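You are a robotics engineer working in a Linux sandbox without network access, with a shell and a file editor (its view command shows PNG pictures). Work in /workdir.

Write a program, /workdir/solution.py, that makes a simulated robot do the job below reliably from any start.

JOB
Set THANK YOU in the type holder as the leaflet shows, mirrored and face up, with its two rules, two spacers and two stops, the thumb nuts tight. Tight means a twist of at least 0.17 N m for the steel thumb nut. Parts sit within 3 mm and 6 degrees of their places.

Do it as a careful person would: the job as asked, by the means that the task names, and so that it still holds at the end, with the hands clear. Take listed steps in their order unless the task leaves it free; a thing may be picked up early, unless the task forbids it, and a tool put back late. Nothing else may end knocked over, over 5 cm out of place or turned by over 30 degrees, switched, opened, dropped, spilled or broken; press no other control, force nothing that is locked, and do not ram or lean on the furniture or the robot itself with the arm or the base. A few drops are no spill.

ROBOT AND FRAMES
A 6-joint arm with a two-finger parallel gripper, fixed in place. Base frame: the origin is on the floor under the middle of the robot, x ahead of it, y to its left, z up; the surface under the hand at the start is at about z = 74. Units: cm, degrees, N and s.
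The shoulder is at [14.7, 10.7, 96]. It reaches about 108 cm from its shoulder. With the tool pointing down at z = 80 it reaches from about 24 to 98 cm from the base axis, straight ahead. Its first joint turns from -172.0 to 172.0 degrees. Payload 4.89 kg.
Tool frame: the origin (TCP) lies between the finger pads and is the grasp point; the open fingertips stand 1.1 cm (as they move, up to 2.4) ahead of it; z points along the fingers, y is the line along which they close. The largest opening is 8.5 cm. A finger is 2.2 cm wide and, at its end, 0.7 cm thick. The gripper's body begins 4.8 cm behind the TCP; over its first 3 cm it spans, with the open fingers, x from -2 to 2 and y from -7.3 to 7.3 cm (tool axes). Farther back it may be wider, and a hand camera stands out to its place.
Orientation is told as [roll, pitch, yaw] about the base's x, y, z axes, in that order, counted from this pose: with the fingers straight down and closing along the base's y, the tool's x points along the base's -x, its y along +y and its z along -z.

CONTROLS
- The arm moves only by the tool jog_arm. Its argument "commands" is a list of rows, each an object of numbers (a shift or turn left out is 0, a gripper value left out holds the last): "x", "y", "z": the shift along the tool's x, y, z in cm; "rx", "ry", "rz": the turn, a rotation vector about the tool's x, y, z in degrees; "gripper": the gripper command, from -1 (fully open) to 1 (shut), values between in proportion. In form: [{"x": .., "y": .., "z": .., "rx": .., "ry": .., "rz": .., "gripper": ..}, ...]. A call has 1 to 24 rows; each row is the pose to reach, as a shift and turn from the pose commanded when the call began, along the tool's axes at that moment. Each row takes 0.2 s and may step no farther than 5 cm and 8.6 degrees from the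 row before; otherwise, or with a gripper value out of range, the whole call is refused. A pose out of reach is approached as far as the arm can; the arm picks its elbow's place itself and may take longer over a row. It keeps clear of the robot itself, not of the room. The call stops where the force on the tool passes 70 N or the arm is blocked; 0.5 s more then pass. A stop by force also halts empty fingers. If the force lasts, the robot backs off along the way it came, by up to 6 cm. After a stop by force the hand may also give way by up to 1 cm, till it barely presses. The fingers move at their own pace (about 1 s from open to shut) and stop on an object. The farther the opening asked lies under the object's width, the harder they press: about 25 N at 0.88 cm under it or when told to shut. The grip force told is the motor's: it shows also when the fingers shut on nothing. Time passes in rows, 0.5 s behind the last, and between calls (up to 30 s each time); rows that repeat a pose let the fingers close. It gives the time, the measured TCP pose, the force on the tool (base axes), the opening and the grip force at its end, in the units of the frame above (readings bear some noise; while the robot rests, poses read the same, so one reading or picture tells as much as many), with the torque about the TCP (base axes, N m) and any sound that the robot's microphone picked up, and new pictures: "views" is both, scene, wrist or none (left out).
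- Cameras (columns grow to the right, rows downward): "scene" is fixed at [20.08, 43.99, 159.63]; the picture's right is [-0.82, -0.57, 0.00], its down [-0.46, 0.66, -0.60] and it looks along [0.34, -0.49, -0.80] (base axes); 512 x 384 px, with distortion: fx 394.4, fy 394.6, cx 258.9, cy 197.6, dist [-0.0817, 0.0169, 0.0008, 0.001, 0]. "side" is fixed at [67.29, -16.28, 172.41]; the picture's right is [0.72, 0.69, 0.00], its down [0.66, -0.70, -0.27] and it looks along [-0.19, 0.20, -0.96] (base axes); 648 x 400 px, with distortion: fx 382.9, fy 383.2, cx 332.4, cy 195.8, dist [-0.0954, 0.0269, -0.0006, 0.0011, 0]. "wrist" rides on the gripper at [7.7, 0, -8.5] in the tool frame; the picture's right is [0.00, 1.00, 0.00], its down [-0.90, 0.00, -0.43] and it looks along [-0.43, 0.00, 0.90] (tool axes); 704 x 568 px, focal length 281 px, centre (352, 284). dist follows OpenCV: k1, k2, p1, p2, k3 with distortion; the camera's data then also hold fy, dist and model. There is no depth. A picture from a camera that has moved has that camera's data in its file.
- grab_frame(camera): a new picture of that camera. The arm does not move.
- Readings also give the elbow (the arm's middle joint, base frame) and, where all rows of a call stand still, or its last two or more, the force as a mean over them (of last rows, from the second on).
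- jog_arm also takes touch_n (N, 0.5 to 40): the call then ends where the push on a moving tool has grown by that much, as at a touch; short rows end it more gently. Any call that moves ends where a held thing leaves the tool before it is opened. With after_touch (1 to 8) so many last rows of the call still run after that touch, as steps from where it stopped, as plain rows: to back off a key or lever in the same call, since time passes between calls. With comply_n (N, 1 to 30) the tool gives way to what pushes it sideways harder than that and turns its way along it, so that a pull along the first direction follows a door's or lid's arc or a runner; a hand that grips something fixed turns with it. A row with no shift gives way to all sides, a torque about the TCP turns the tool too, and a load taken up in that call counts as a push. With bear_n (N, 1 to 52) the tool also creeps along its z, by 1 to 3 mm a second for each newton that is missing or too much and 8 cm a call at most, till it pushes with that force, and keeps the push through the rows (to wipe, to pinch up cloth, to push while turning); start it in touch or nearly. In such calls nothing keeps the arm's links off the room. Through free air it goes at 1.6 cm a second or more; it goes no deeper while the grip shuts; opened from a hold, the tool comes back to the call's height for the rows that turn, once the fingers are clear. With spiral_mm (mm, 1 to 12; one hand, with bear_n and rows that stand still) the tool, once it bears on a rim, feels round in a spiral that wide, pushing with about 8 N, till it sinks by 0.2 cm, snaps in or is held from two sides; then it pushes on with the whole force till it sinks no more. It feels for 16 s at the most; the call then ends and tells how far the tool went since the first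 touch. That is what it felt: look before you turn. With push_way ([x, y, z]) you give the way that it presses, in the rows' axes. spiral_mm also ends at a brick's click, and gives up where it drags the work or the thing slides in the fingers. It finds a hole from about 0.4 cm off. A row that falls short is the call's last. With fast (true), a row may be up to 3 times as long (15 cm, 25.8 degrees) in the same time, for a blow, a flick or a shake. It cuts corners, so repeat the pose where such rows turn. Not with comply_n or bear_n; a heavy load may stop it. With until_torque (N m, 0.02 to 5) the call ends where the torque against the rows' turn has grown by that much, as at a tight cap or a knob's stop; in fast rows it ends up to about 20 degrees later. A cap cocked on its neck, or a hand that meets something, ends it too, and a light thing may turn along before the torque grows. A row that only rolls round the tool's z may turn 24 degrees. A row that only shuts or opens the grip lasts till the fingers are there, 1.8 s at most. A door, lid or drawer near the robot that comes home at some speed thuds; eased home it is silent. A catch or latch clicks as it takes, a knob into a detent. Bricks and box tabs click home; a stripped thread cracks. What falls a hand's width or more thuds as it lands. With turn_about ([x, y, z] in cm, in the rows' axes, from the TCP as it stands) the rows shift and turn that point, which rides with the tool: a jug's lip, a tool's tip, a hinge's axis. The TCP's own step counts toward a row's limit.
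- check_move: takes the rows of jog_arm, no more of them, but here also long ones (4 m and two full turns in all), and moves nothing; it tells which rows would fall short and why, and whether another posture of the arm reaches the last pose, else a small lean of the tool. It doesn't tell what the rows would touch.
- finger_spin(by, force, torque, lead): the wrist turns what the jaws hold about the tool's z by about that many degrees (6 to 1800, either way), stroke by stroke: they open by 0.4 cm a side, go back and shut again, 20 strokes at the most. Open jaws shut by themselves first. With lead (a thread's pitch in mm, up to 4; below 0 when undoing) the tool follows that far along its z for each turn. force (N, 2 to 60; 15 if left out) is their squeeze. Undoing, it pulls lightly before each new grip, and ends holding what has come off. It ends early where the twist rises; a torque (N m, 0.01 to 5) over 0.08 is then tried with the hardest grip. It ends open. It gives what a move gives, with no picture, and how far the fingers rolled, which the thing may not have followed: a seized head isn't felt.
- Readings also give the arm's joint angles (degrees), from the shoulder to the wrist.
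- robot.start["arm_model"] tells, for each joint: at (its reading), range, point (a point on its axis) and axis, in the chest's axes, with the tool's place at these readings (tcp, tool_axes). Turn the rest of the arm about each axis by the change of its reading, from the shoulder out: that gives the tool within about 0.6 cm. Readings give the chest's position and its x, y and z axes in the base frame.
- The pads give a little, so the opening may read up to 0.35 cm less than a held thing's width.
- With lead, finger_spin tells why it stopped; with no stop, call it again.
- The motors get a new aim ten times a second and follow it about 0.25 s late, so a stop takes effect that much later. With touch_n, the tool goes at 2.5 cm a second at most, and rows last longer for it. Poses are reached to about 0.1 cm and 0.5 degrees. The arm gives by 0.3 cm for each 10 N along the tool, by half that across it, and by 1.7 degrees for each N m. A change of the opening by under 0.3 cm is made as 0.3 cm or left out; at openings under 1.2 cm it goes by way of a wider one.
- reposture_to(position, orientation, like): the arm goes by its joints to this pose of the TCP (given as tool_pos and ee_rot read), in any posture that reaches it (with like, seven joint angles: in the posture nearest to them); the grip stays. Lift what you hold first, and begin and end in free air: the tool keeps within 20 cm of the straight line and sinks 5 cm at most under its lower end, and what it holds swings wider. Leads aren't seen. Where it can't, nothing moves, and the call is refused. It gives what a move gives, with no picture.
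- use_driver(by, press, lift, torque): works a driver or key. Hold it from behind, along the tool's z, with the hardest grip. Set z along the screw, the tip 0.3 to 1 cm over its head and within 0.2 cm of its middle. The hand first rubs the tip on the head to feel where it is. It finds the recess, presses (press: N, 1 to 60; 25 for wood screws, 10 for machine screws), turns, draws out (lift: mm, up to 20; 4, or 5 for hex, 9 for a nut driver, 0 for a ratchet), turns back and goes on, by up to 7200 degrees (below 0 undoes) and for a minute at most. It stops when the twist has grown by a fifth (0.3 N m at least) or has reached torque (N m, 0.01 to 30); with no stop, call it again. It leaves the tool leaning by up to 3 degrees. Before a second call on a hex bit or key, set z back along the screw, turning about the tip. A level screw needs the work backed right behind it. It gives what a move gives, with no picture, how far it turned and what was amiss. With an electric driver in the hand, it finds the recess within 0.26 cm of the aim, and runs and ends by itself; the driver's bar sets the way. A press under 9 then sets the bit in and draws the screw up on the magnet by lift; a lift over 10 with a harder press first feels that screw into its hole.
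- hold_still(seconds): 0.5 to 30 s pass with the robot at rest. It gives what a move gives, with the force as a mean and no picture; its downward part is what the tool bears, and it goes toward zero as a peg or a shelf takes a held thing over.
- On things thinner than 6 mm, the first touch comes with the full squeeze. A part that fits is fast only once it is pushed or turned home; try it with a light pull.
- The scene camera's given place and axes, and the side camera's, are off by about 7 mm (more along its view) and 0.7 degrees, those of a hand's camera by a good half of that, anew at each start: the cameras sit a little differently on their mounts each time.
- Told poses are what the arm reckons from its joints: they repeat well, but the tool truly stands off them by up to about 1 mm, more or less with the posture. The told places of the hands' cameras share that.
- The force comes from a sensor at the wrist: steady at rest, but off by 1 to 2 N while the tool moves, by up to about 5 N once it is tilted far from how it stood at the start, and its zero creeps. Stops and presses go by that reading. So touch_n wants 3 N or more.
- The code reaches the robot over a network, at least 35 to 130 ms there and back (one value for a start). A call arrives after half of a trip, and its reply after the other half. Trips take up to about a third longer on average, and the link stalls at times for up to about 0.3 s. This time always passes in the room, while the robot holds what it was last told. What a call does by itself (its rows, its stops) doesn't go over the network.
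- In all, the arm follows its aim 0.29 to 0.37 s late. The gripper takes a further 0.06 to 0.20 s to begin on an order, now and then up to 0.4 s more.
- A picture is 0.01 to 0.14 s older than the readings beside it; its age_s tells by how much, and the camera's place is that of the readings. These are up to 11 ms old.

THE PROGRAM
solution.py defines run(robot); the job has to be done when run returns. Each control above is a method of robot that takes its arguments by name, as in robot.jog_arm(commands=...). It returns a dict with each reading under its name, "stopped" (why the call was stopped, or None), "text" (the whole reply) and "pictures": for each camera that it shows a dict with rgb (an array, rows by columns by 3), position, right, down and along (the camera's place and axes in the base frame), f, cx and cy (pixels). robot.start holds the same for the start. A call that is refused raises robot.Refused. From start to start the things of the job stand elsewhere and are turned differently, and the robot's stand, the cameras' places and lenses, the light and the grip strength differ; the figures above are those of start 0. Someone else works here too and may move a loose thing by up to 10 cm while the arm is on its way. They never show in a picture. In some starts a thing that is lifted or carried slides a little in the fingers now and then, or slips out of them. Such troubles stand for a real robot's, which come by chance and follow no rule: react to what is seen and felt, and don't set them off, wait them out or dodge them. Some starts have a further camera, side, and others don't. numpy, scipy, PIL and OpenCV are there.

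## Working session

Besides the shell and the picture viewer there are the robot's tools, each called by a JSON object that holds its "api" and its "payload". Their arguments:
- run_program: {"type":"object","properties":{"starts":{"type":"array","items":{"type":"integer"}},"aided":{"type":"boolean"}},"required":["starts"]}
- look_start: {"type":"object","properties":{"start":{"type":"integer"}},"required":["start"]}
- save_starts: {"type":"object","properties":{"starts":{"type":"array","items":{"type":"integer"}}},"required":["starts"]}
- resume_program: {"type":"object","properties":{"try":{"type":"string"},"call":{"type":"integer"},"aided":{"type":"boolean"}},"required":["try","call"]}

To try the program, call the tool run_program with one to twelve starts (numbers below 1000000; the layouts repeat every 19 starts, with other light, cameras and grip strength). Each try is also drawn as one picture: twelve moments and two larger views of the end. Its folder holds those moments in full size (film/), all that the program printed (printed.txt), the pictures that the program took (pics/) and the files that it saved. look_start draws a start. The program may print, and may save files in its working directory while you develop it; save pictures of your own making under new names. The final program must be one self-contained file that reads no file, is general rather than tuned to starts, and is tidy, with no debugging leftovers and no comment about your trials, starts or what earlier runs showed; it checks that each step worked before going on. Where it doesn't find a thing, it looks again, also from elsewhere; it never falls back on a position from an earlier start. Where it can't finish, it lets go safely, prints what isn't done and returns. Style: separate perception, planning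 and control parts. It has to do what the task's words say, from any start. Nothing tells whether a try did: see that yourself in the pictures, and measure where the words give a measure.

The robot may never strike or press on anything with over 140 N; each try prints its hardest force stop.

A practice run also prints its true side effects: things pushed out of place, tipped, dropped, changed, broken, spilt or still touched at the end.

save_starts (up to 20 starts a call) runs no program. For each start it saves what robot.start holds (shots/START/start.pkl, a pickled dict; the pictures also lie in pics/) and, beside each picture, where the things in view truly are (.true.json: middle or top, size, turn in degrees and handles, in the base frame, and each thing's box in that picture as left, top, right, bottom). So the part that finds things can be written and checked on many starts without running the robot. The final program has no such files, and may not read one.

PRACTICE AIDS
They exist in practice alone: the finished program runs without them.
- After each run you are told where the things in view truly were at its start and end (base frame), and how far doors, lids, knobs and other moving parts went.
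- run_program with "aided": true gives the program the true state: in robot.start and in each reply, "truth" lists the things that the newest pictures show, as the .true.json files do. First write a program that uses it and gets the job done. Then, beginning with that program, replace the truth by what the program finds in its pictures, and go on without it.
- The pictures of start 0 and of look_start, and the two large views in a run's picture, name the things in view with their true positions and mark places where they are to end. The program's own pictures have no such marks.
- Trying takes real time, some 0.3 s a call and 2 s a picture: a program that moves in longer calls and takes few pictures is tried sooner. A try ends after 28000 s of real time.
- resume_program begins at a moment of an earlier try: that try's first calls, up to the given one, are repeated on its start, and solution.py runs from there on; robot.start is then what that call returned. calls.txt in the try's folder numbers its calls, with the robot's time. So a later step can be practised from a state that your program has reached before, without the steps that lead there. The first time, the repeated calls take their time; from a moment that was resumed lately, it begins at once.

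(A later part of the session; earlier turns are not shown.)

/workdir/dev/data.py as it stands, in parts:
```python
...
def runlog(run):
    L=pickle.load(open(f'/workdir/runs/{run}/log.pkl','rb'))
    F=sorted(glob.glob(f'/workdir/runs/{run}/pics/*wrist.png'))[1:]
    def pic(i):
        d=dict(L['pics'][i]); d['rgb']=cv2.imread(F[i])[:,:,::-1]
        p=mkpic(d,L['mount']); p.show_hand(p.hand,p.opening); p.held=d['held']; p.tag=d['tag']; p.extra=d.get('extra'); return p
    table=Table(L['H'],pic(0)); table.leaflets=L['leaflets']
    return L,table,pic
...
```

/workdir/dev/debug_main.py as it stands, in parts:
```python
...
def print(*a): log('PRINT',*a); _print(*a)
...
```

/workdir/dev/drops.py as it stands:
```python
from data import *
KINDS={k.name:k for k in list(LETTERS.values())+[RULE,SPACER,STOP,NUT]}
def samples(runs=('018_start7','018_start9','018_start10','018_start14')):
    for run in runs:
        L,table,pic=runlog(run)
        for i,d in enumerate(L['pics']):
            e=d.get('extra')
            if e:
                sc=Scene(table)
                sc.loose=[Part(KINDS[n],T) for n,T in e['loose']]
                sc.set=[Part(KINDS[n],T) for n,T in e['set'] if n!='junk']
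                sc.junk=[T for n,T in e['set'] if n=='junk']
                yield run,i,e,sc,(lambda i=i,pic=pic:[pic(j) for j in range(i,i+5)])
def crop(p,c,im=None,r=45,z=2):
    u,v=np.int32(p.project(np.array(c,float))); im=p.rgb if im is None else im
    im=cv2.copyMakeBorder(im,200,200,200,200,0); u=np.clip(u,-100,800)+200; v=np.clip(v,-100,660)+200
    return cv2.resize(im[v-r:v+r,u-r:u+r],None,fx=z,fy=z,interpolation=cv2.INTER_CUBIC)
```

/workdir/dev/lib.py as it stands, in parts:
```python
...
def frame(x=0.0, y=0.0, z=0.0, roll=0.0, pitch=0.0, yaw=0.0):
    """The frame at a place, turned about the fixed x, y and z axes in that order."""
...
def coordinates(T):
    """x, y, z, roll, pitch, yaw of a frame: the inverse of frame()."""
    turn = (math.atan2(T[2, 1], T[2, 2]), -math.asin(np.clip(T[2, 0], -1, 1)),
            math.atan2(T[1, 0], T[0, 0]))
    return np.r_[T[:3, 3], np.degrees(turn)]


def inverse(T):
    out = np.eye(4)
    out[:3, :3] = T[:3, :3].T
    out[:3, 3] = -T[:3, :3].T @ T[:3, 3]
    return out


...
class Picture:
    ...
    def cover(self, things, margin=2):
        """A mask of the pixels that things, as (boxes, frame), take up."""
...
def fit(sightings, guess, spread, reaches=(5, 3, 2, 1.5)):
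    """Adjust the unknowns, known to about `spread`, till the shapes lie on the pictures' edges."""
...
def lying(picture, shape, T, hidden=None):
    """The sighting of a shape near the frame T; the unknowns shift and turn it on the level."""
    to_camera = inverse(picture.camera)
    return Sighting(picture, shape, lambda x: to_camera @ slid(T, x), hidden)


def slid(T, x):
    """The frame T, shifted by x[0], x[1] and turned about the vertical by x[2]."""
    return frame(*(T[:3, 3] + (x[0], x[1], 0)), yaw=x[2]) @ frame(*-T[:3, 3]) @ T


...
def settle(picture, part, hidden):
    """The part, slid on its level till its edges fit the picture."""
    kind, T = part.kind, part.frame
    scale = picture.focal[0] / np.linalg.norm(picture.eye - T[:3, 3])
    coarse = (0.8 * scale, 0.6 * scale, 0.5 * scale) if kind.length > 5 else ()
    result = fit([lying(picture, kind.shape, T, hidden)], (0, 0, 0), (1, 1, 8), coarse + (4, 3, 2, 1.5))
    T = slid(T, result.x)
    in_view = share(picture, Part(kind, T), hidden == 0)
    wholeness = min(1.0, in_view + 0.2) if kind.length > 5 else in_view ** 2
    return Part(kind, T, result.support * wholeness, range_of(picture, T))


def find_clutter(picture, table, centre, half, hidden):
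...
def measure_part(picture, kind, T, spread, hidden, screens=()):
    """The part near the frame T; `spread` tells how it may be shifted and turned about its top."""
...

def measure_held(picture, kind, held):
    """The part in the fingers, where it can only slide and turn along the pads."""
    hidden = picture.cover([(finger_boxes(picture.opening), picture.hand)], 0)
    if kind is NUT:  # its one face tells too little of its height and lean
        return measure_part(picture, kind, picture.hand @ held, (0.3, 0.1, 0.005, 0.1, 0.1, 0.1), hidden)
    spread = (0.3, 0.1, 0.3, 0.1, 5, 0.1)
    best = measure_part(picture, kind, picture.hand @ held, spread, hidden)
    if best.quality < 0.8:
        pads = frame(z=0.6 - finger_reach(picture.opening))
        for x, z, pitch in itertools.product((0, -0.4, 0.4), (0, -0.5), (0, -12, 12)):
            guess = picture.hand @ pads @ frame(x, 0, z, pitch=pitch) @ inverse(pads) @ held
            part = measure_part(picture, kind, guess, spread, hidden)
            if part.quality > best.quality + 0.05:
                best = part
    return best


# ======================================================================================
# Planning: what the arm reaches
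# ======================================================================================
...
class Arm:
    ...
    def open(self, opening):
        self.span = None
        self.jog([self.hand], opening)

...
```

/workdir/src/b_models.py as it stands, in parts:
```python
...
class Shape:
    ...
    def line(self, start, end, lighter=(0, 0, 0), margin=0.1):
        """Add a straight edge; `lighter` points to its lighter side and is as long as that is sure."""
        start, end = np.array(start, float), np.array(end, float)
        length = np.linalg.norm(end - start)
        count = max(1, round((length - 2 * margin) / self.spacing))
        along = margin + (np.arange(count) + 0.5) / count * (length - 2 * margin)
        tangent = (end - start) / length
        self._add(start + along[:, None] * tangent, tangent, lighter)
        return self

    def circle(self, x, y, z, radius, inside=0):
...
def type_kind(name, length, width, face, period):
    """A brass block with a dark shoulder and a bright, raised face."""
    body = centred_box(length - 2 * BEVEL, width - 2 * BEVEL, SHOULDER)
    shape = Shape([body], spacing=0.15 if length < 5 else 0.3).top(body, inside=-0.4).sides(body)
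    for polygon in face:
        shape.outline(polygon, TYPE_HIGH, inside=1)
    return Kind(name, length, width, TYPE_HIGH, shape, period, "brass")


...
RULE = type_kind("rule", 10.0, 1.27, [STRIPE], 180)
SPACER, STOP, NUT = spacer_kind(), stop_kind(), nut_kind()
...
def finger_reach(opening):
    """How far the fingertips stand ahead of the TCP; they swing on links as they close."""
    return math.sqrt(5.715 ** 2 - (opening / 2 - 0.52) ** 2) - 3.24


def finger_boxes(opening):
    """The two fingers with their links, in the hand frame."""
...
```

View /workdir/pics/t.png

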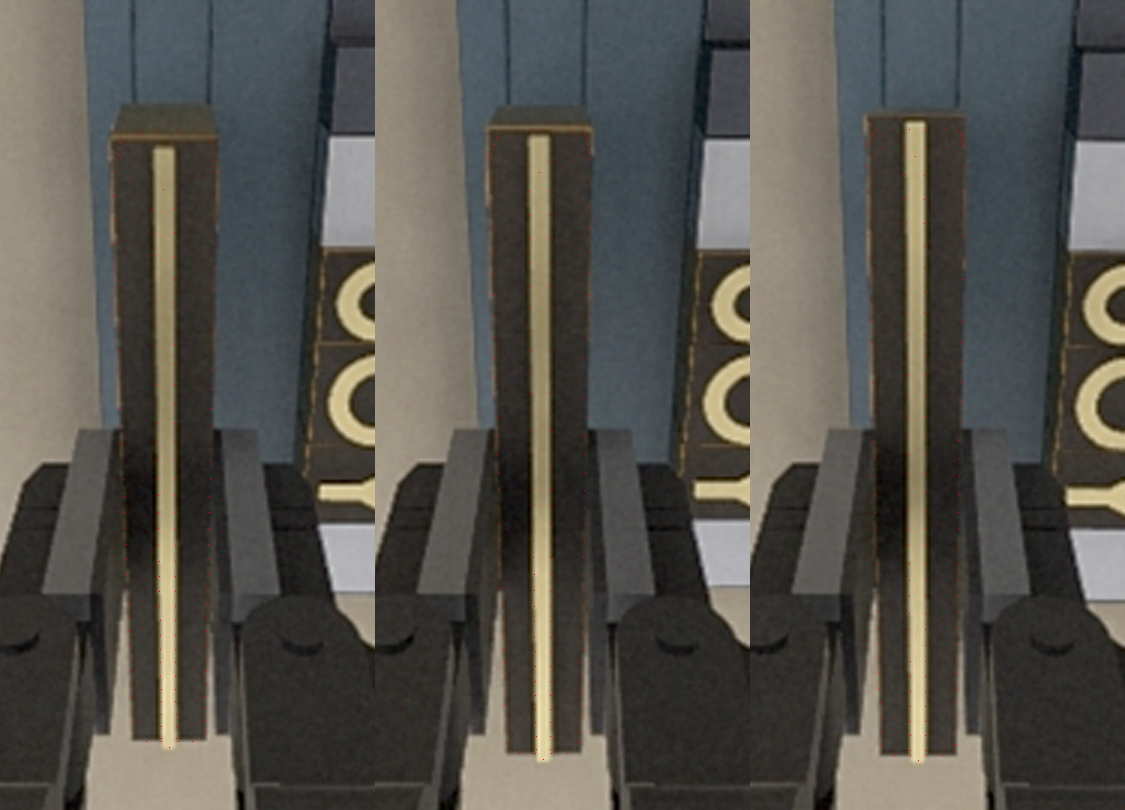

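```bash
cd /workdir; python - <<'E'
def sub(path,a,b,cnt=1):
    s=open(path).read(); assert a in s,(path,a); open(path,'w').write(s.replace(a,b,cnt))
sub('src/b_models.py','''        count = max(1, round((length - 2 * margin) / self.spacing))
        along = margin + (np.arange(count) + 0.5) / count * (length - 2 * margin)
        tangent = (end - start) / length
''','''        tangent = (end - start) / length
        count = max(1, round((length - 2 * margin) / np.linalg.norm(tangent * self.spacing)))
        along = margin + (np.arange(count) + 0.5) / count * (length - 2 * margin)
''')
sub('src/b_models.py','spacing=0.15 if length < 5 else 0.3)','spacing=0.15 if length < 5 else (0.35, 0.07, 0.2))')
sub('src/d_finding.py','''    result = fit([lying(picture, kind.shape, T, hidden)], (0, 0, 0), (1, 1, 8), coarse + (4, 3, 2, 1.5))
    T = slid(T, result.x)
''','''    result = fit([lying(picture, kind.shape, T, hidden)], (0, 0, 0), (1, 1, 8), coarse + (4, 3, 2, 1.5))
    T = slid(T, result.x)
    for guess in [T @ frame(x) for x in (-0.8, -0.4, 0.4, 0.8)] if kind is RULE else ():
        other = fit([lying(picture, kind.shape, guess, hidden)], (0, 0, 0), (1, 1, 8), (3, 2, 1.5))
        if other.support > result.support:
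            result, T = other, slid(guess, other.x)
''')
s=open('src/d_finding.py').read()
a=s.index('def measure_held')
s=s[:a]+'''def measure_held(picture, kind, held):
    """The part in the fingers: as it was gripped, unless it fits better slid along the pads."""
    hidden = picture.cover([(finger_boxes(picture.opening), picture.hand)], 0)
    pads = frame(z=0.6 - finger_reach(picture.opening))

    def best(spread, *slides):
        guesses = [picture.hand @ pads @ frame(x, 0, z, pitch=pitch) @ inverse(pads) @ held
                   for x, z, pitch in itertools.product(*slides)]
        return max((measure_part(picture, kind, T, spread, hidden) for T in guesses), key=lambda part: part.quality)

    firm = best((0.3, 0.1, 0.005, 0.1, 0.1, 0.1), (0, -0.3, 0.3), (0,), (0,))
    if kind is NUT:  # its one face tells too little of its height and lean
        return firm
    loose = best((0.3, 0.1, 0.3, 0.1, 5, 0.1), (0, -0.4, 0.4), (0, -0.5), (0, -12, 12))
    return loose if loose.quality > firm.quality + MARGIN else firm
MARGIN = 0.04


'''
open('src/d_finding.py','w').write(s)
E
bash dev/mk.sh; cd dev; export OMP_NUM_THREADS=1; cat > t_held2.py <<'E'
from drops import *
import lib, multiprocessing as mp
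def one(run):
    cv2.setNumThreads(1)
    L,table,pic=runlog(run); out=[]
    for i,d in enumerate(L['pics']):
        if d['held']:
            p=pic(i); k=KINDS[d['held'][0]]; o=[]
            for m in (9,-9):
                lib.MARGIN=m; r=measure_held(p,k,d['held'][1]); c=coordinates(inverse(p.hand@d['held'][1])@r.frame); o+=[r.quality,c[0],c[2],c[4]]
            out.append((run,i,k.name,*o))
    return out
runs=sys.argv[1:] or [f'019_start{s}' for s in (1,2,3,6)]+[f'012_start{s}' for s in range(1,7)]
with mp.Pool(2) as pool: R=sum(pool.map(one,runs),[])
for name in ('letters','spacer','stop','nut','rule'):
    A=np.array([r[3:] for r in R if r[2]==name or (name=='letters' and len(r[2])==1)])
    print(name,len(A),'dq',np.percentile(A[:,4]-A[:,0],[10,50,80]),'x firm',A[:,1].mean().round(3),A[:,1].std().round(3))
for r in R:
    if r[7]-r[3]>0.03 or abs(r[4])>0.15 or r[2]=='rule': print(r[0][2:],r[1],r[2],np.round(r[3:],2))
E
python t_held2.py; python t_det.py | cut -c1-150
```

```text
letters 76 dq [0.    0.    0.049] x firm 0.019 0.059
spacer 18 dq [0.    0.004 0.061] x firm 0.025 0.035
stop 16 dq [-0.011  0.05   0.094] x firm 0.013 0.028
nut 16 dq [0. 0. 0.] x firm 0.007 0.059
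rule 17 dq [-0.014  0.03   0.152] x firm -0.066 0.142
9_start1 17 H [ 0.96 -0.02  0.    0.01  1.   -0.02 -0.05  1.15]
9_start1 23 N [ 0.94  0.05  0.    0.01  0.99 -0.02  0.08  0.15]
9_start1 36 spacer [ 0.64 -0.   -0.   -0.    0.94  0.1  -0.15  0.16]
9_start1 47 U [ 0.94  0.02  0.    0.01  0.99  0.08 -0.12  1.23]
9_start1 96 rule [ 0.96  0.01  0.    0.01  0.98  0.04 -0.05 -1.2 ]
9_start2 74 U [ 0.9   0.02  0.    0.    0.99 -0.01  0.02  0.52]
9_start2 80 stop [ 0.78 -0.01  0.    0.    0.83 -0.06  0.07  0.15]
9_start2 90 stop [ 0.79 -0.    0.    0.    0.84  0.    0.02 -1.86]
9_start2 182 rule [ 0.98  0.02  0.    0.01  0.96 -0.03  0.07  0.54]
9_start2 185 rule [ 0.95  0.09 -0.    0.01  0.98  0.07  0.04  0.5 ]
9_start3 14 T [ 0.67  0.03  0.    0.    0.93  0.02 -0.04  1.81]
9_start3 19 H [ 0.87  0.05  0.    0.    0.95  0.2  -0.28  1.08]
9_start3 67 Y [ 0.79  0.08 -0.    0.    0.9   0.15 -0.16  1.92]
9_start3 70 O [ 0.92 -0.01 -0.    0.    1.    0.05 -0.13  0.99]
9_start3 100 stop [ 0.79  0.04  0.    0.01  0.85 -0.05  0.11  1.8 ]
9_start3 118 nut [ 0.68 -0.15 -0.    0.    0.68 -0.15 -0.    0.  ]
9_start3 142 rule [0.91 0.05 0.   0.01 0.92 0.03 0.03 0.43]
9_start3 157 rule [ 0.87 -0.02 -0.    0.01  0.93 -0.04  0.03  0.62]
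9_start3 196 rule [ 0.88  0.   -0.    0.01  0.96  0.06 -0.14 -1.29]
9_start3 197 rule [ 0.71 -0.   -0.   -0.    0.95 -0.15  0.05  5.24]
9_start6 17 H [0.96 0.02 0.   0.01 1.   0.   0.01 0.3 ]
9_start6 68 U [ 0.89  0.   -0.    0.    0.96 -0.01  0.03 -0.6 ]
9_start6 71 spacer [ 0.7  -0.02 -0.   -0.    0.84  0.1  -0.19  0.29]
9_start6 95 stop [ 0.82  0.02  0.    0.    0.92 -0.03  0.04  1.28]
9_start6 150 rule [ 0.94  0.05  0.   -0.01  0.95 -0.01  0.09  0.56]
9_start6 153 rule [ 0.95 -0.35 -0.    0.02  0.96 -0.38  0.04  0.62]
9_start6 154 rule [ 0.78 -0.06 -0.01 -0.    0.98 -0.4   0.27 -4.39]
9_start6 155 rule [ 0.67 -0.2   0.01 -0.    0.95 -0.12 -0.15 -5.45]
2_start1 43 spacer [ 0.9   0.04 -0.   -0.01  0.96  0.16 -0.18  0.11]
2_start1 46 stop [ 0.84  0.03  0.   -0.    0.91 -0.02  0.07 -0.57]
2_start1 49 stop [ 0.88  0.03  0.   -0.    0.96 -0.01  0.06 -0.29]
2_start1 60 rule [ 0.98 -0.39 -0.    0.01  0.96 -0.39 -0.04 -0.77]
2_start1 63 rule [ 0.99  0.02  0.   -0.    0.97 -0.03  0.07  0.41]
2_start3 17 H [ 0.91  0.05  0.    0.    0.98  0.12 -0.15  0.75]
2_start4 21 A [ 0.92 -0.02 -0.    0.    0.95  0.02 -0.07  0.33]
2_start4 30 spacer [ 0.92 -0.03 -0.    0.    0.96  0.03 -0.11  0.48]
2_start4 33 Y [ 0.72 -0.37 -0.   -0.01  0.99 -0.16 -0.4   2.06]
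2_start4 36 O [ 0.96 -0.08 -0.   -0.    0.99 -0.01 -0.12  0.18]
2_start4 39 U [ 0.94 -0.03  0.   -0.    0.99 -0.03 -0.06 -0.93]
2_start4 45 stop [ 0.83 -0.02  0.    0.    0.93 -0.1   0.11  1.02]
2_start4 48 stop [ 0.8  -0.03  0.    0.    0.89 -0.08  0.08  0.41]
2_start4 57 rule [ 0.99 -0.27  0.    0.    0.99 -0.3   0.05  0.39]
2_start4 62 rule [ 0.96  0.02  0.    0.01  1.   -0.01  0.08  0.23]
2_start5 14 T [ 0.81  0.03  0.    0.    0.96 -0.07  0.09  0.66]
2_start5 22 A [ 0.89  0.05  0.    0.01  0.99  0.04 -0.02  0.95]
2_start5 25 N [ 0.91  0.03  0.    0.01  0.97 -0.03  0.1  -0.24]
2_start5 28 K [ 0.94  0.07 -0.    0.    0.99  0.06  0.04 -0.35]
2_start5 37 O [ 0.96  0.04 -0.    0.01  1.    0.08 -0.09  0.72]
2_start5 61 rule [ 0.76 -0.06 -0.   -0.    0.93  0.01 -0.28 -0.38]
2_start5 64 rule [ 0.85 -0.02 -0.    0.01  0.92 -0.04  0.04  0.92]
2_start6 17 H [ 0.95  0.06  0.    0.02  1.    0.07 -0.04  0.69]
2_start6 29 spacer [ 0.94 -0.   -0.   -0.    1.    0.06 -0.07 -0.64]
2_start6 38 U [ 0.91 -0.04  0.    0.01  0.98  0.   -0.09  0.61]
2_start6 41 spacer [ 0.75 -0.   -0.    0.    0.82  0.07 -0.13  0.46]
2_start6 48 stop [ 0.74  0.    0.    0.    0.92 -0.02  0.04  1.57]
0 5.6 2 missing [] bad []
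1 7.4 2 missing [] bad []
2 6.2 2 missing [] bad []
4 5.3 2 missing [] bad []
5 4.8 2 missing [] bad []
6 5.1 2 missing [] bad []
8 5.4 2 missing [] bad []
10 7.8 2 missing [] bad [('L', 0.58, [-3.0, 9.0], 2.7), ('L', 0.57, [-7.0, 9.0], 3.4)]
11 5.7 2 missing [] bad []
13 6.0 2 missing [] bad []
15 5.4 2 missing [] bad []
17 7.8 2 missing [('U', [-19.0, -29.0])] bad []
T 12 d [0.083 0.151] yaw [0.247 1.276] q [0.738 0.89 ]
H 12 d [0.068 0.191] yaw [0.465 0.751] q [0.762 0.9  ]
A 12 d [0.055 0.194] yaw [0.237 0.421] q [0.823 0.917]
N 12 d [0.068 0.145] yaw [0.31  0.578] q [0.689 0.936]
K 12 d [0.089 0.185] yaw [0.247 1.517] q [0.804 0.906]
Y 12 d [0.081 0.188] yaw [0.173 0.989] q [0.809 0.889]
O 12 d [0.068 0.208] yaw [0.275 0.972] q [0.758 0.908]
U 11 d [0.048 0.17 ] yaw [0.385 0.9  ] q [0.788 0.921]
rule 24 d [0.05  0.168] yaw [0.268 0.53 ] q [0.578 0.922]
stop 24 d [0.061 0.192] yaw [0.197 0.587] q [0.765 0.865]
spacer 24 d [0.073 0.208] yaw [0.292 0.673] q [0.727 0.85 ]
nut 24 d [0.067 0.188] yaw [0.    0.001] q [0.701 0.841]
```

```bash
cd /workdir && wc -l src/*.py && cat dev/mk.sh && cat src/a_geometry.py src/b_models.py
```

```text
  136 src/a_geometry.py
  286 src/b_models.py
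  226 src/c_vision.py
  454 src/d_finding.py
   86 src/e_kinematics.py
  290 src/f_planning.py
  101 src/g_arm.py
  398 src/h_job.py
 1977 total
#!/bin/bash
cd /workdir; cat src/[a-h]_*.py > dev/lib.py; cp dev/lib.py solution.py
if [ "$1" != final ]; then cat dev/debug_main.py >> solution.py; fi
python -c "import ast;ast.parse(open('/workdir/solution.py').read())"
"""Set THANK YOU in the foil type holder, in the order that its leaflet shows.

Lengths are in cm, angles in degrees, forces in N. A frame is a 4 x 4 matrix. The frame
of a part has its origin in the middle of its underside and z up. The hand frame lies at
the TCP: x points away from the wrist camera, y is the line of closing, z points up the arm.
"""
import functools
import itertools
import math
import re
from dataclasses import dataclass

import cv2
import numpy as np
from scipy import ndimage
from scipy.spatial.transform import Rotation


class Trouble(Exception):
    """A step did not work out."""


class Slipped(Trouble):
    """The held part has left the fingers."""


class Missing(Trouble):
    """A part is nowhere to be seen."""


# ======================================================================================
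# Geometry
# ======================================================================================

def frame(x=0.0, y=0.0, z=0.0, roll=0.0, pitch=0.0, yaw=0.0):
    """The frame at a place, turned about the fixed x, y and z axes in that order."""
    a, b, c = math.radians(roll), math.radians(pitch), math.radians(yaw)
    sa, ca, sb, cb, sc, cc = (math.sin(a), math.cos(a), math.sin(b), math.cos(b),
                              math.sin(c), math.cos(c))
    return np.array([[cc * cb, cc * sb * sa - sc * ca, cc * sb * ca + sc * sa, x],
                     [sc * cb, sc * sb * sa + cc * ca, sc * sb * ca - cc * sa, y],
                     [-sb, cb * sa, cb * ca, z],
                     [0.0, 0.0, 0.0, 1.0]])


def coordinates(T):
    """x, y, z, roll, pitch, yaw of a frame: the inverse of frame()."""
    turn = (math.atan2(T[2, 1], T[2, 2]), -math.asin(np.clip(T[2, 0], -1, 1)),
            math.atan2(T[1, 0], T[0, 0]))
    return np.r_[T[:3, 3], np.degrees(turn)]


def inverse(T):
    out = np.eye(4)
    out[:3, :3] = T[:3, :3].T
    out[:3, 3] = -T[:3, :3].T @ T[:3, 3]
    return out


def apply(T, points):
    return np.asarray(points, float) @ T[:3, :3].T + T[:3, 3]


def yaw_of(T):
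    return math.degrees(math.atan2(T[1, 0], T[0, 0]))


def wrap(angle, period=360.0):
    return (angle + period / 2) % period - period / 2


def tilt_of(T):
    return math.degrees(math.acos(np.clip(T[2, 2], -1, 1)))


def raised(T, height):
    return frame(z=height) @ T


def distance(A, B):
    """How far apart two frames are, seen from above."""
    return float(np.linalg.norm(A[:2, 3] - B[:2, 3]))


def turned(matrix):
    T = np.eye(4)
    T[:3, :3] = matrix
    return T


QUARTER_TURNS = [turned(np.round(matrix)) for matrix in Rotation.create_group("O").as_matrix()]


def corners(box):
    """The corners of a box (x0, x1, y0, y1, z0, z1)."""
    return np.array([(x, y, z) for x in box[0:2] for y in box[2:4] for z in box[4:6]], float)


def lid_points(box, spacing):
    """A grid of points on the upper face of a box."""
    x0, x1, y0, y1, _, z = box
    x, y = np.meshgrid(np.linspace(x0, x1, math.ceil((x1 - x0) / spacing) + 1),
                       np.linspace(y0, y1, math.ceil((y1 - y0) / spacing) + 1))
    return np.c_[x.ravel(), y.ravel(), np.full(x.size, z)]


def centred_box(length, width, top, bottom=0.0):
    return (-length / 2, length / 2, -width / 2, width / 2, bottom, top)


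def mirrored_boxes(box):
    x0, x1, y0, y1, z0, z1 = box
    return [box, (x0, x1, -y1, -y0, z0, z1)]


def arc(x, y, radius, start=0.0, end=360.0, steps=24):
    angles = np.radians(np.linspace(start, end, steps + 1))
    return [(x + radius * math.cos(a), y + radius * math.sin(a)) for a in angles]


def box_distance(points, box):
    """The signed distance of points from a box, below 0 inside it."""
    beyond = np.maximum(np.array(box[::2]) - points, points - np.array(box[1::2]))
    return np.linalg.norm(np.maximum(beyond, 0), axis=-1) + np.minimum(beyond.max(-1), 0)


def in_view(points, eye, boxes):
    """Which points an eye sees past some boxes."""
    ray = eye - points
    ray[np.abs(ray) < 1e-9] = 1e-9
    boxes = np.array(boxes)[:, None]
    near, far = (boxes[..., ::2] + 0.01 - points) / ray, (boxes[..., 1::2] - 0.01 - points) / ray
    enter, leave = np.minimum(near, far).max(-1), np.maximum(near, far).min(-1)
    return ((enter >= leave) | (leave <= 0)).all(0)


# ======================================================================================
# Models of the things and of the hand
# ======================================================================================

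class Shape:
    """A rigid thing: the boxes that it fills and points along the edges that it shows."""

    def __init__(self, boxes, spacing=0.15):
        self.boxes = list(boxes)
        self.spacing = spacing
        self.surface = np.concatenate([lid_points(box, 0.45) for box in boxes])
        self.points = np.zeros((0, 3))
        self.tangents = np.zeros((0, 3))
        self.lighter = np.zeros((0, 3))
        self.edge = np.zeros(0, int)

    def line(self, start, end, lighter=(0, 0, 0), margin=0.1):
        """Add a straight edge; `lighter` points to its lighter side and is as long as that is sure."""
        start, end = np.array(start, float), np.array(end, float)
        length = np.linalg.norm(end - start)
        tangent = (end - start) / length
        count = max(1, round((length - 2 * margin) / np.linalg.norm(tangent * self.spacing)))
        along = margin + (np.arange(count) + 0.5) / count * (length - 2 * margin)
        self._add(start + along[:, None] * tangent, tangent, lighter)
        return self

    def circle(self, x, y, z, radius, inside=0):
        """Add a level circle that is lighter (1) or darker (-1) inside, or either (0)."""
        angles = np.linspace(0, 2 * np.pi, max(16, int(6 * radius / self.spacing)), False)
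        out = np.c_[np.cos(angles), np.sin(angles), 0 * angles]
        self._add((x, y, z) + radius * out, np.cross((0, 0, 1), out), -inside * out)
        return self

    def outline(self, polygon, z, inside=0):
        """Add a level polygon, given with its inside on the left."""
        for a, b in zip(polygon, polygon[1:] + polygon[:1]):
            length = math.dist(a, b)
            if length > 0.05:
                left = np.array([a[1] - b[1], b[0] - a[0], 0]) / length
                self.line((*a, z), (*b, z), inside * left, 0.08 if length > 0.3 else 0)
        return self

    def top(self, box, inside=0):
        x0, x1, y0, y1, _, z = box
        return self.outline([(x0, y0), (x1, y0), (x1, y1), (x0, y1)], z, inside)

    def sides(self, box):
        """Add the upright and the lower edges of a box."""
        x0, x1, y0, y1, z0, z1 = box
        plan = [(x0, y0), (x1, y0), (x1, y1), (x0, y1)]
        for corner in plan:
            self.line((*corner, z0), (*corner, z1))
        return self.outline(plan, z0)

    def _add(self, points, tangents, lighter):
        number = self.edge[-1] + 1 if len(self.edge) else 0
        self.points = np.r_[self.points, points]
        self.tangents = np.r_[self.tangents, np.broadcast_to(tangents, points.shape)]
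        self.lighter = np.r_[self.lighter, np.broadcast_to(lighter, points.shape)]
        self.edge = np.r_[self.edge, np.full(len(points), number)]

    def faces(self):
        """Points on all faces of the boxes, with their outward normals."""
        points, normals = [], []
        for box in self.boxes:
            low, high = np.array(box[::2]), np.array(box[1::2])
            for axis, side, a, b in itertools.product(range(3), (-1, 1), (-0.55, 0, 0.55), (-0.55, 0.55)):
                points.append((low + high) / 2 + np.roll((side, a, b), axis) * (high - low) / 2)
                normals.append(np.roll((side, 0, 0), axis))
        return np.array(points), np.array(normals, float)

    def visible_from(self, eye):
        return in_view(self.points, eye, self.boxes)


# The holder's frame lies on the table, under the middle of the end wall's inner face.
# x runs along the channels toward that wall and y from the second line to the first.
FLOOR_Z, RAIL_Z, THREAD_Z, STUD_Z = 0.6, 1.6, 2.1, 2.85
PLATE_X, RAIL_X, SLOT_X, STUD_X, WALL_X = -18.0, -16.21, -10.17, -14.95, 0.95
CHANNEL_Y, SLOT_Y, EDGE_Y = (0.98, 3.62), (5.575, 6.96), 7.78
LINE_Y, RULE_Y = np.mean(CHANNEL_Y), np.mean(SLOT_Y)
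HOLDER_MIDDLE = frame((PLATE_X + WALL_X) / 2)


def holder_shape():
    (c0, c1), (s0, s1) = CHANNEL_Y, SLOT_Y
    boxes = [(PLATE_X, WALL_X, -EDGE_Y, EDGE_Y, 0, FLOOR_Z),
             (0, WALL_X, -EDGE_Y, EDGE_Y, 0, RAIL_Z), (RAIL_X, WALL_X, -c0, c0, 0, RAIL_Z)]
    for box in ((RAIL_X, WALL_X, c1, s0, 0, RAIL_Z), (RAIL_X, WALL_X, s1, EDGE_Y, 0, RAIL_Z),
                (RAIL_X, SLOT_X, c1, EDGE_Y, 0, RAIL_Z),
                (STUD_X - 0.3, STUD_X + 0.3, LINE_Y - 0.3, LINE_Y + 0.3, 0, STUD_Z)):
        boxes += mirrored_boxes(box)
    shape = Shape(boxes, spacing=0.3)
    across = [(WALL_X, -EDGE_Y, EDGE_Y, RAIL_Z), (PLATE_X, -EDGE_Y, EDGE_Y, FLOOR_Z),
              (RAIL_X, -c0, c0, RAIL_Z)]
    for side in (1, -1):
        for x0, x1, y, z in ((RAIL_X, 0, c0, RAIL_Z), (RAIL_X, 0, c1, RAIL_Z),
                             (RAIL_X, 0, c0, FLOOR_Z), (RAIL_X, 0, c1, FLOOR_Z),
                             (SLOT_X, 0, s0, RAIL_Z), (SLOT_X, 0, s1, RAIL_Z),
                             (SLOT_X, 0, s0, FLOOR_Z), (SLOT_X, 0, s1, FLOOR_Z),
                             (RAIL_X, WALL_X, EDGE_Y, RAIL_Z), (PLATE_X, WALL_X, EDGE_Y, 0)):
            shape.line((x0, side * y, z), (x1, side * y, z), margin=0.2)
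        across += [(x, side * y0, side * y1, z) for x, y0, y1, z in (
            (RAIL_X, c1, EDGE_Y, RAIL_Z), (SLOT_X, s0, s1, RAIL_Z), (0, c0, c1, RAIL_Z),
            (0, c0, c1, FLOOR_Z), (0, s0, s1, RAIL_Z))]
    for x, y0, y1, z in across:
        shape.line((x, y0, z), (x, y1, z), margin=0.2)
    return shape


HOLDER = holder_shape()
LEAFLET_SLOPE, LEAFLET_LENGTH = 60.0, 30.0


def symmetric(right_half):
    return right_half + [(-x, y) for x, y in right_half[::-1]]


CAP = 0.965
GLYPHS = {  # the outlines of the mirrored faces, with the bright metal on their left
    "T": [symmetric([(.185, -CAP), (.185, .61), (.735, .61), (.735, CAP)])],
    "H": [symmetric([(.52, -.19), (.52, -CAP), (.89, -CAP), (.89, CAP), (.52, CAP), (.52, .19)])],
    "A": [symmetric([(.39, -.555), (.565, -CAP), (.97, -CAP), (.2, CAP)]),
          [(-.27, -.225), (0, .46), (.27, -.225)]],
    "N": [[(-.915, -CAP), (-.46, -CAP), (.545, .46), (.545, -CAP), (.915, -CAP), (.915, CAP),
           (.47, CAP), (-.545, -.46), (-.545, CAP), (-.915, CAP)]],
    "K": [[(-.81, -CAP), (-.345, -CAP), (.185, -.215), (.435, -.225), (.435, -CAP), (.81, -CAP),
           (.81, CAP), (.435, CAP), (.435, .05), (-.355, CAP), (-.81, CAP), (-.07, .09)]],
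    "Y": [[(-.185, -CAP), (.185, -CAP), (.185, -.11), (.85, CAP), (.45, CAP), (0, .235),
           (-.45, CAP), (-.85, CAP), (-.185, -.11)]],
    "O": [arc(0, 0, 1.0, steps=32), arc(0, 0, .625, steps=24)[::-1]],
    "U": [arc(0, -.2, .78, 180, 360, 14) + [(.78, CAP), (.405, CAP)]
          + arc(0, -.2, .405, 360, 180, 8) + [(-.405, CAP), (-.78, CAP)]],
    "E": [[(-.72, -CAP), (.72, -CAP), (.72, CAP), (-.72, CAP), (-.72, .61), (.35, .61),
           (.35, .185), (-.55, .185), (-.55, -.185), (.35, -.185), (.35, -.61), (-.72, -.61)]],
    "L": [[(-.67, -CAP), (.67, -CAP), (.67, CAP), (.3, CAP), (.3, -.61), (-.67, -.61)]],
}


@dataclass(eq=False)
class Kind:
    """A sort of part. It looks the same after a turn by `period`."""
    name: str
    length: float
    width: float
    height: float
    shape: Shape
    period: float
    metal: str

    @property
    def box(self):
        return centred_box(self.length, self.width, self.height)

    @property
    def middle(self):
        return frame(z=self.height / 2)

    @property
    def half(self):
        return np.array([self.length, self.width, self.height]) / 2

    def turned(self, T, turn):
        """The frame T of such a part, turned about the part's middle."""
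        return T @ self.middle @ turn @ inverse(self.middle)


BODY, SHOULDER, TYPE_HIGH, BEVEL = 2.54, 2.16, 2.34, 0.02
STOP_HOLE, STOP_STEP, STOP_FLAT = -1.85, 1.55, 0.9
NUT_RADIUS, COLLAR_RADIUS, COLLAR, BORE = 1.14, 0.9, 0.24, 0.33
THREAD_PITCH = 1.0  # mm
STRIPE = [(-4.9, -0.12), (4.9, -0.12), (4.9, 0.12), (-4.9, 0.12)]


def type_kind(name, length, width, face, period):
    """A brass block with a dark shoulder and a bright, raised face."""
    body = centred_box(length - 2 * BEVEL, width - 2 * BEVEL, SHOULDER)
    shape = Shape([body], spacing=0.15 if length < 5 else (0.35, 0.07, 0.2)).top(body, inside=-0.4).sides(body)
    for polygon in face:
        shape.outline(polygon, TYPE_HIGH, inside=1)
    return Kind(name, length, width, TYPE_HIGH, shape, period, "brass")


def spacer_kind():
    body = centred_box(1.98, BODY, 1.95)
    shape = Shape([body]).top(body, inside=1).sides(body)
    return Kind("spacer", 1.98, BODY, 1.95, shape, 180, "steel")


def stop_kind():
    flat, raised = centred_box(5.85, 2.5, STOP_FLAT), (STOP_STEP, 2.925, -1.25, 1.25, 0, 1.95)
    shape = Shape([flat, raised]).top((flat[0], STOP_STEP, *flat[2:])).top(raised).sides(flat)
    for x, y, z in corners(raised)[1::2]:
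        shape.line((x, y, STOP_FLAT), (x, y, z))
    return Kind("stop", 5.9, BODY, 1.95, shape.circle(STOP_HOLE, 0, STOP_FLAT, BORE), 360, "black")


def nut_kind():
    size, height = 2 * NUT_RADIUS, 1.3
    shape = Shape([centred_box(size, size, height, COLLAR), centred_box(1.4, 1.4, height)], spacing=0.1)
    shape.circle(0, 0, height, NUT_RADIUS).circle(0, 0, height, BORE, inside=-1)
    shape.circle(0, 0, COLLAR, NUT_RADIUS - 0.03).circle(0, 0, 0, COLLAR_RADIUS).circle(0, 0, 0.02, BORE, inside=-1)
    return Kind("nut", size, size, height, shape, 1, "steel")


LETTERS = {name: type_kind(name, length, BODY, GLYPHS[name], 180 if name in "HNO" else 360)
           for name, length in zip("THANKYOUEL", (1.75, 2.04, 2.2, 2.12, 1.9, 1.96, 2.28, 1.81, 1.69, 1.6))}
RULE = type_kind("rule", 10.0, 1.27, [STRIPE], 180)
SPACER, STOP, NUT = spacer_kind(), stop_kind(), nut_kind()


@dataclass(eq=False)
class Part:
    """A part as it was seen: how well it matched, from how far away, and whether from all sides."""
    kind: Kind
    frame: np.ndarray
    quality: float = 1.0
    range: float = 0.0
    inspected: bool = False

    @property
    def solid(self):
        return self.kind.shape.boxes, self.frame

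    @property
    def middle(self):
        return (self.frame @ self.kind.middle)[:3, 3]

    @property
    def heights(self):
        """The levels of the lowest and the highest corner."""
        z = apply(self.frame, corners(self.kind.box))[:, 2]
        return z.min(), z.max()

    def plain(self, reference):
        """The same part in the plainest of the frames that it cannot be told apart in."""
        kind, T = self.kind, self.frame
        if kind is SPACER:
            T = min((kind.turned(T, frame(pitch=90 * i)) for i in range(4)), key=tilt_of)
        if kind is NUT:
            level = np.cross(T[:3, 2], (0, 0, 1)) if abs(T[2, 2]) < 0.98 else reference[:3, 0]
            x, y, _ = level @ T[:3, :3]
            T = T @ frame(yaw=math.degrees(math.atan2(y, x)))
        return Part(kind, T, self.quality, self.range, self.inspected)

    def overlaps(self, other):
        points = apply(inverse(self.frame) @ other.frame, other.kind.shape.surface)
        return box_distance(points, centred_box(self.kind.length, self.kind.width, 9, -9)).min() < -0.35

    def supersedes(self, earlier):
        """Whether this sighting is to replace an earlier one at about its place."""
        turn = wrap(yaw_of(self.frame) - yaw_of(earlier.frame), self.kind.period)
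        if self.kind is earlier.kind and distance(self.frame, earlier.frame) < 0.3 and abs(turn) < 3:
            return self.quality / self.range > 0.8 * earlier.quality / earlier.range
        return self.quality - self.range / 100 > earlier.quality - earlier.range / 100 - 0.1


CAMERA_IN_HAND = np.array([-7.7, 0.0, 8.5])
FINGER_HALF, FINGER_THICK, FULL_OPENING = 1.1, 0.75, 8.5
PALM = [(-2.0, 2.0, -7.3, 7.3, 4.6, 8.0), (-4.2, 4.2, -6.5, 6.5, 7.8, 14.0)]
HAND_BODY = PALM + [(-6, 6, -6, 6, 14, 30), (-10.2, -4.0, -2.5, 2.5, 7.2, 12.5)]  # with wrist and camera


def finger_reach(opening):
    """How far the fingertips stand ahead of the TCP; they swing on links as they close."""
    return math.sqrt(5.715 ** 2 - (opening / 2 - 0.52) ** 2) - 3.24


def finger_boxes(opening):
    """The two fingers with their links, in the hand frame."""
    y, tip = opening / 2, -finger_reach(opening)
    return sum((mirrored_boxes(box) for box in (
        (-FINGER_HALF, FINGER_HALF, y, y + FINGER_THICK, tip, tip + 3.8),
        (-0.8, 0.8, y, y + 1.35, tip + 1.3, tip + 3.8),
        (-1.95, 1.95, y, y + 1.9, tip + 3.6, tip + 7.0),
        (-1.4, 1.4, y, y + 3.6, tip + 4.4, tip + 7.0))), [])


def gripper_boxes(opening):
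    return finger_boxes(opening) + PALM


def hand_boxes(opening):
    return finger_boxes(opening) + HAND_BODY
```

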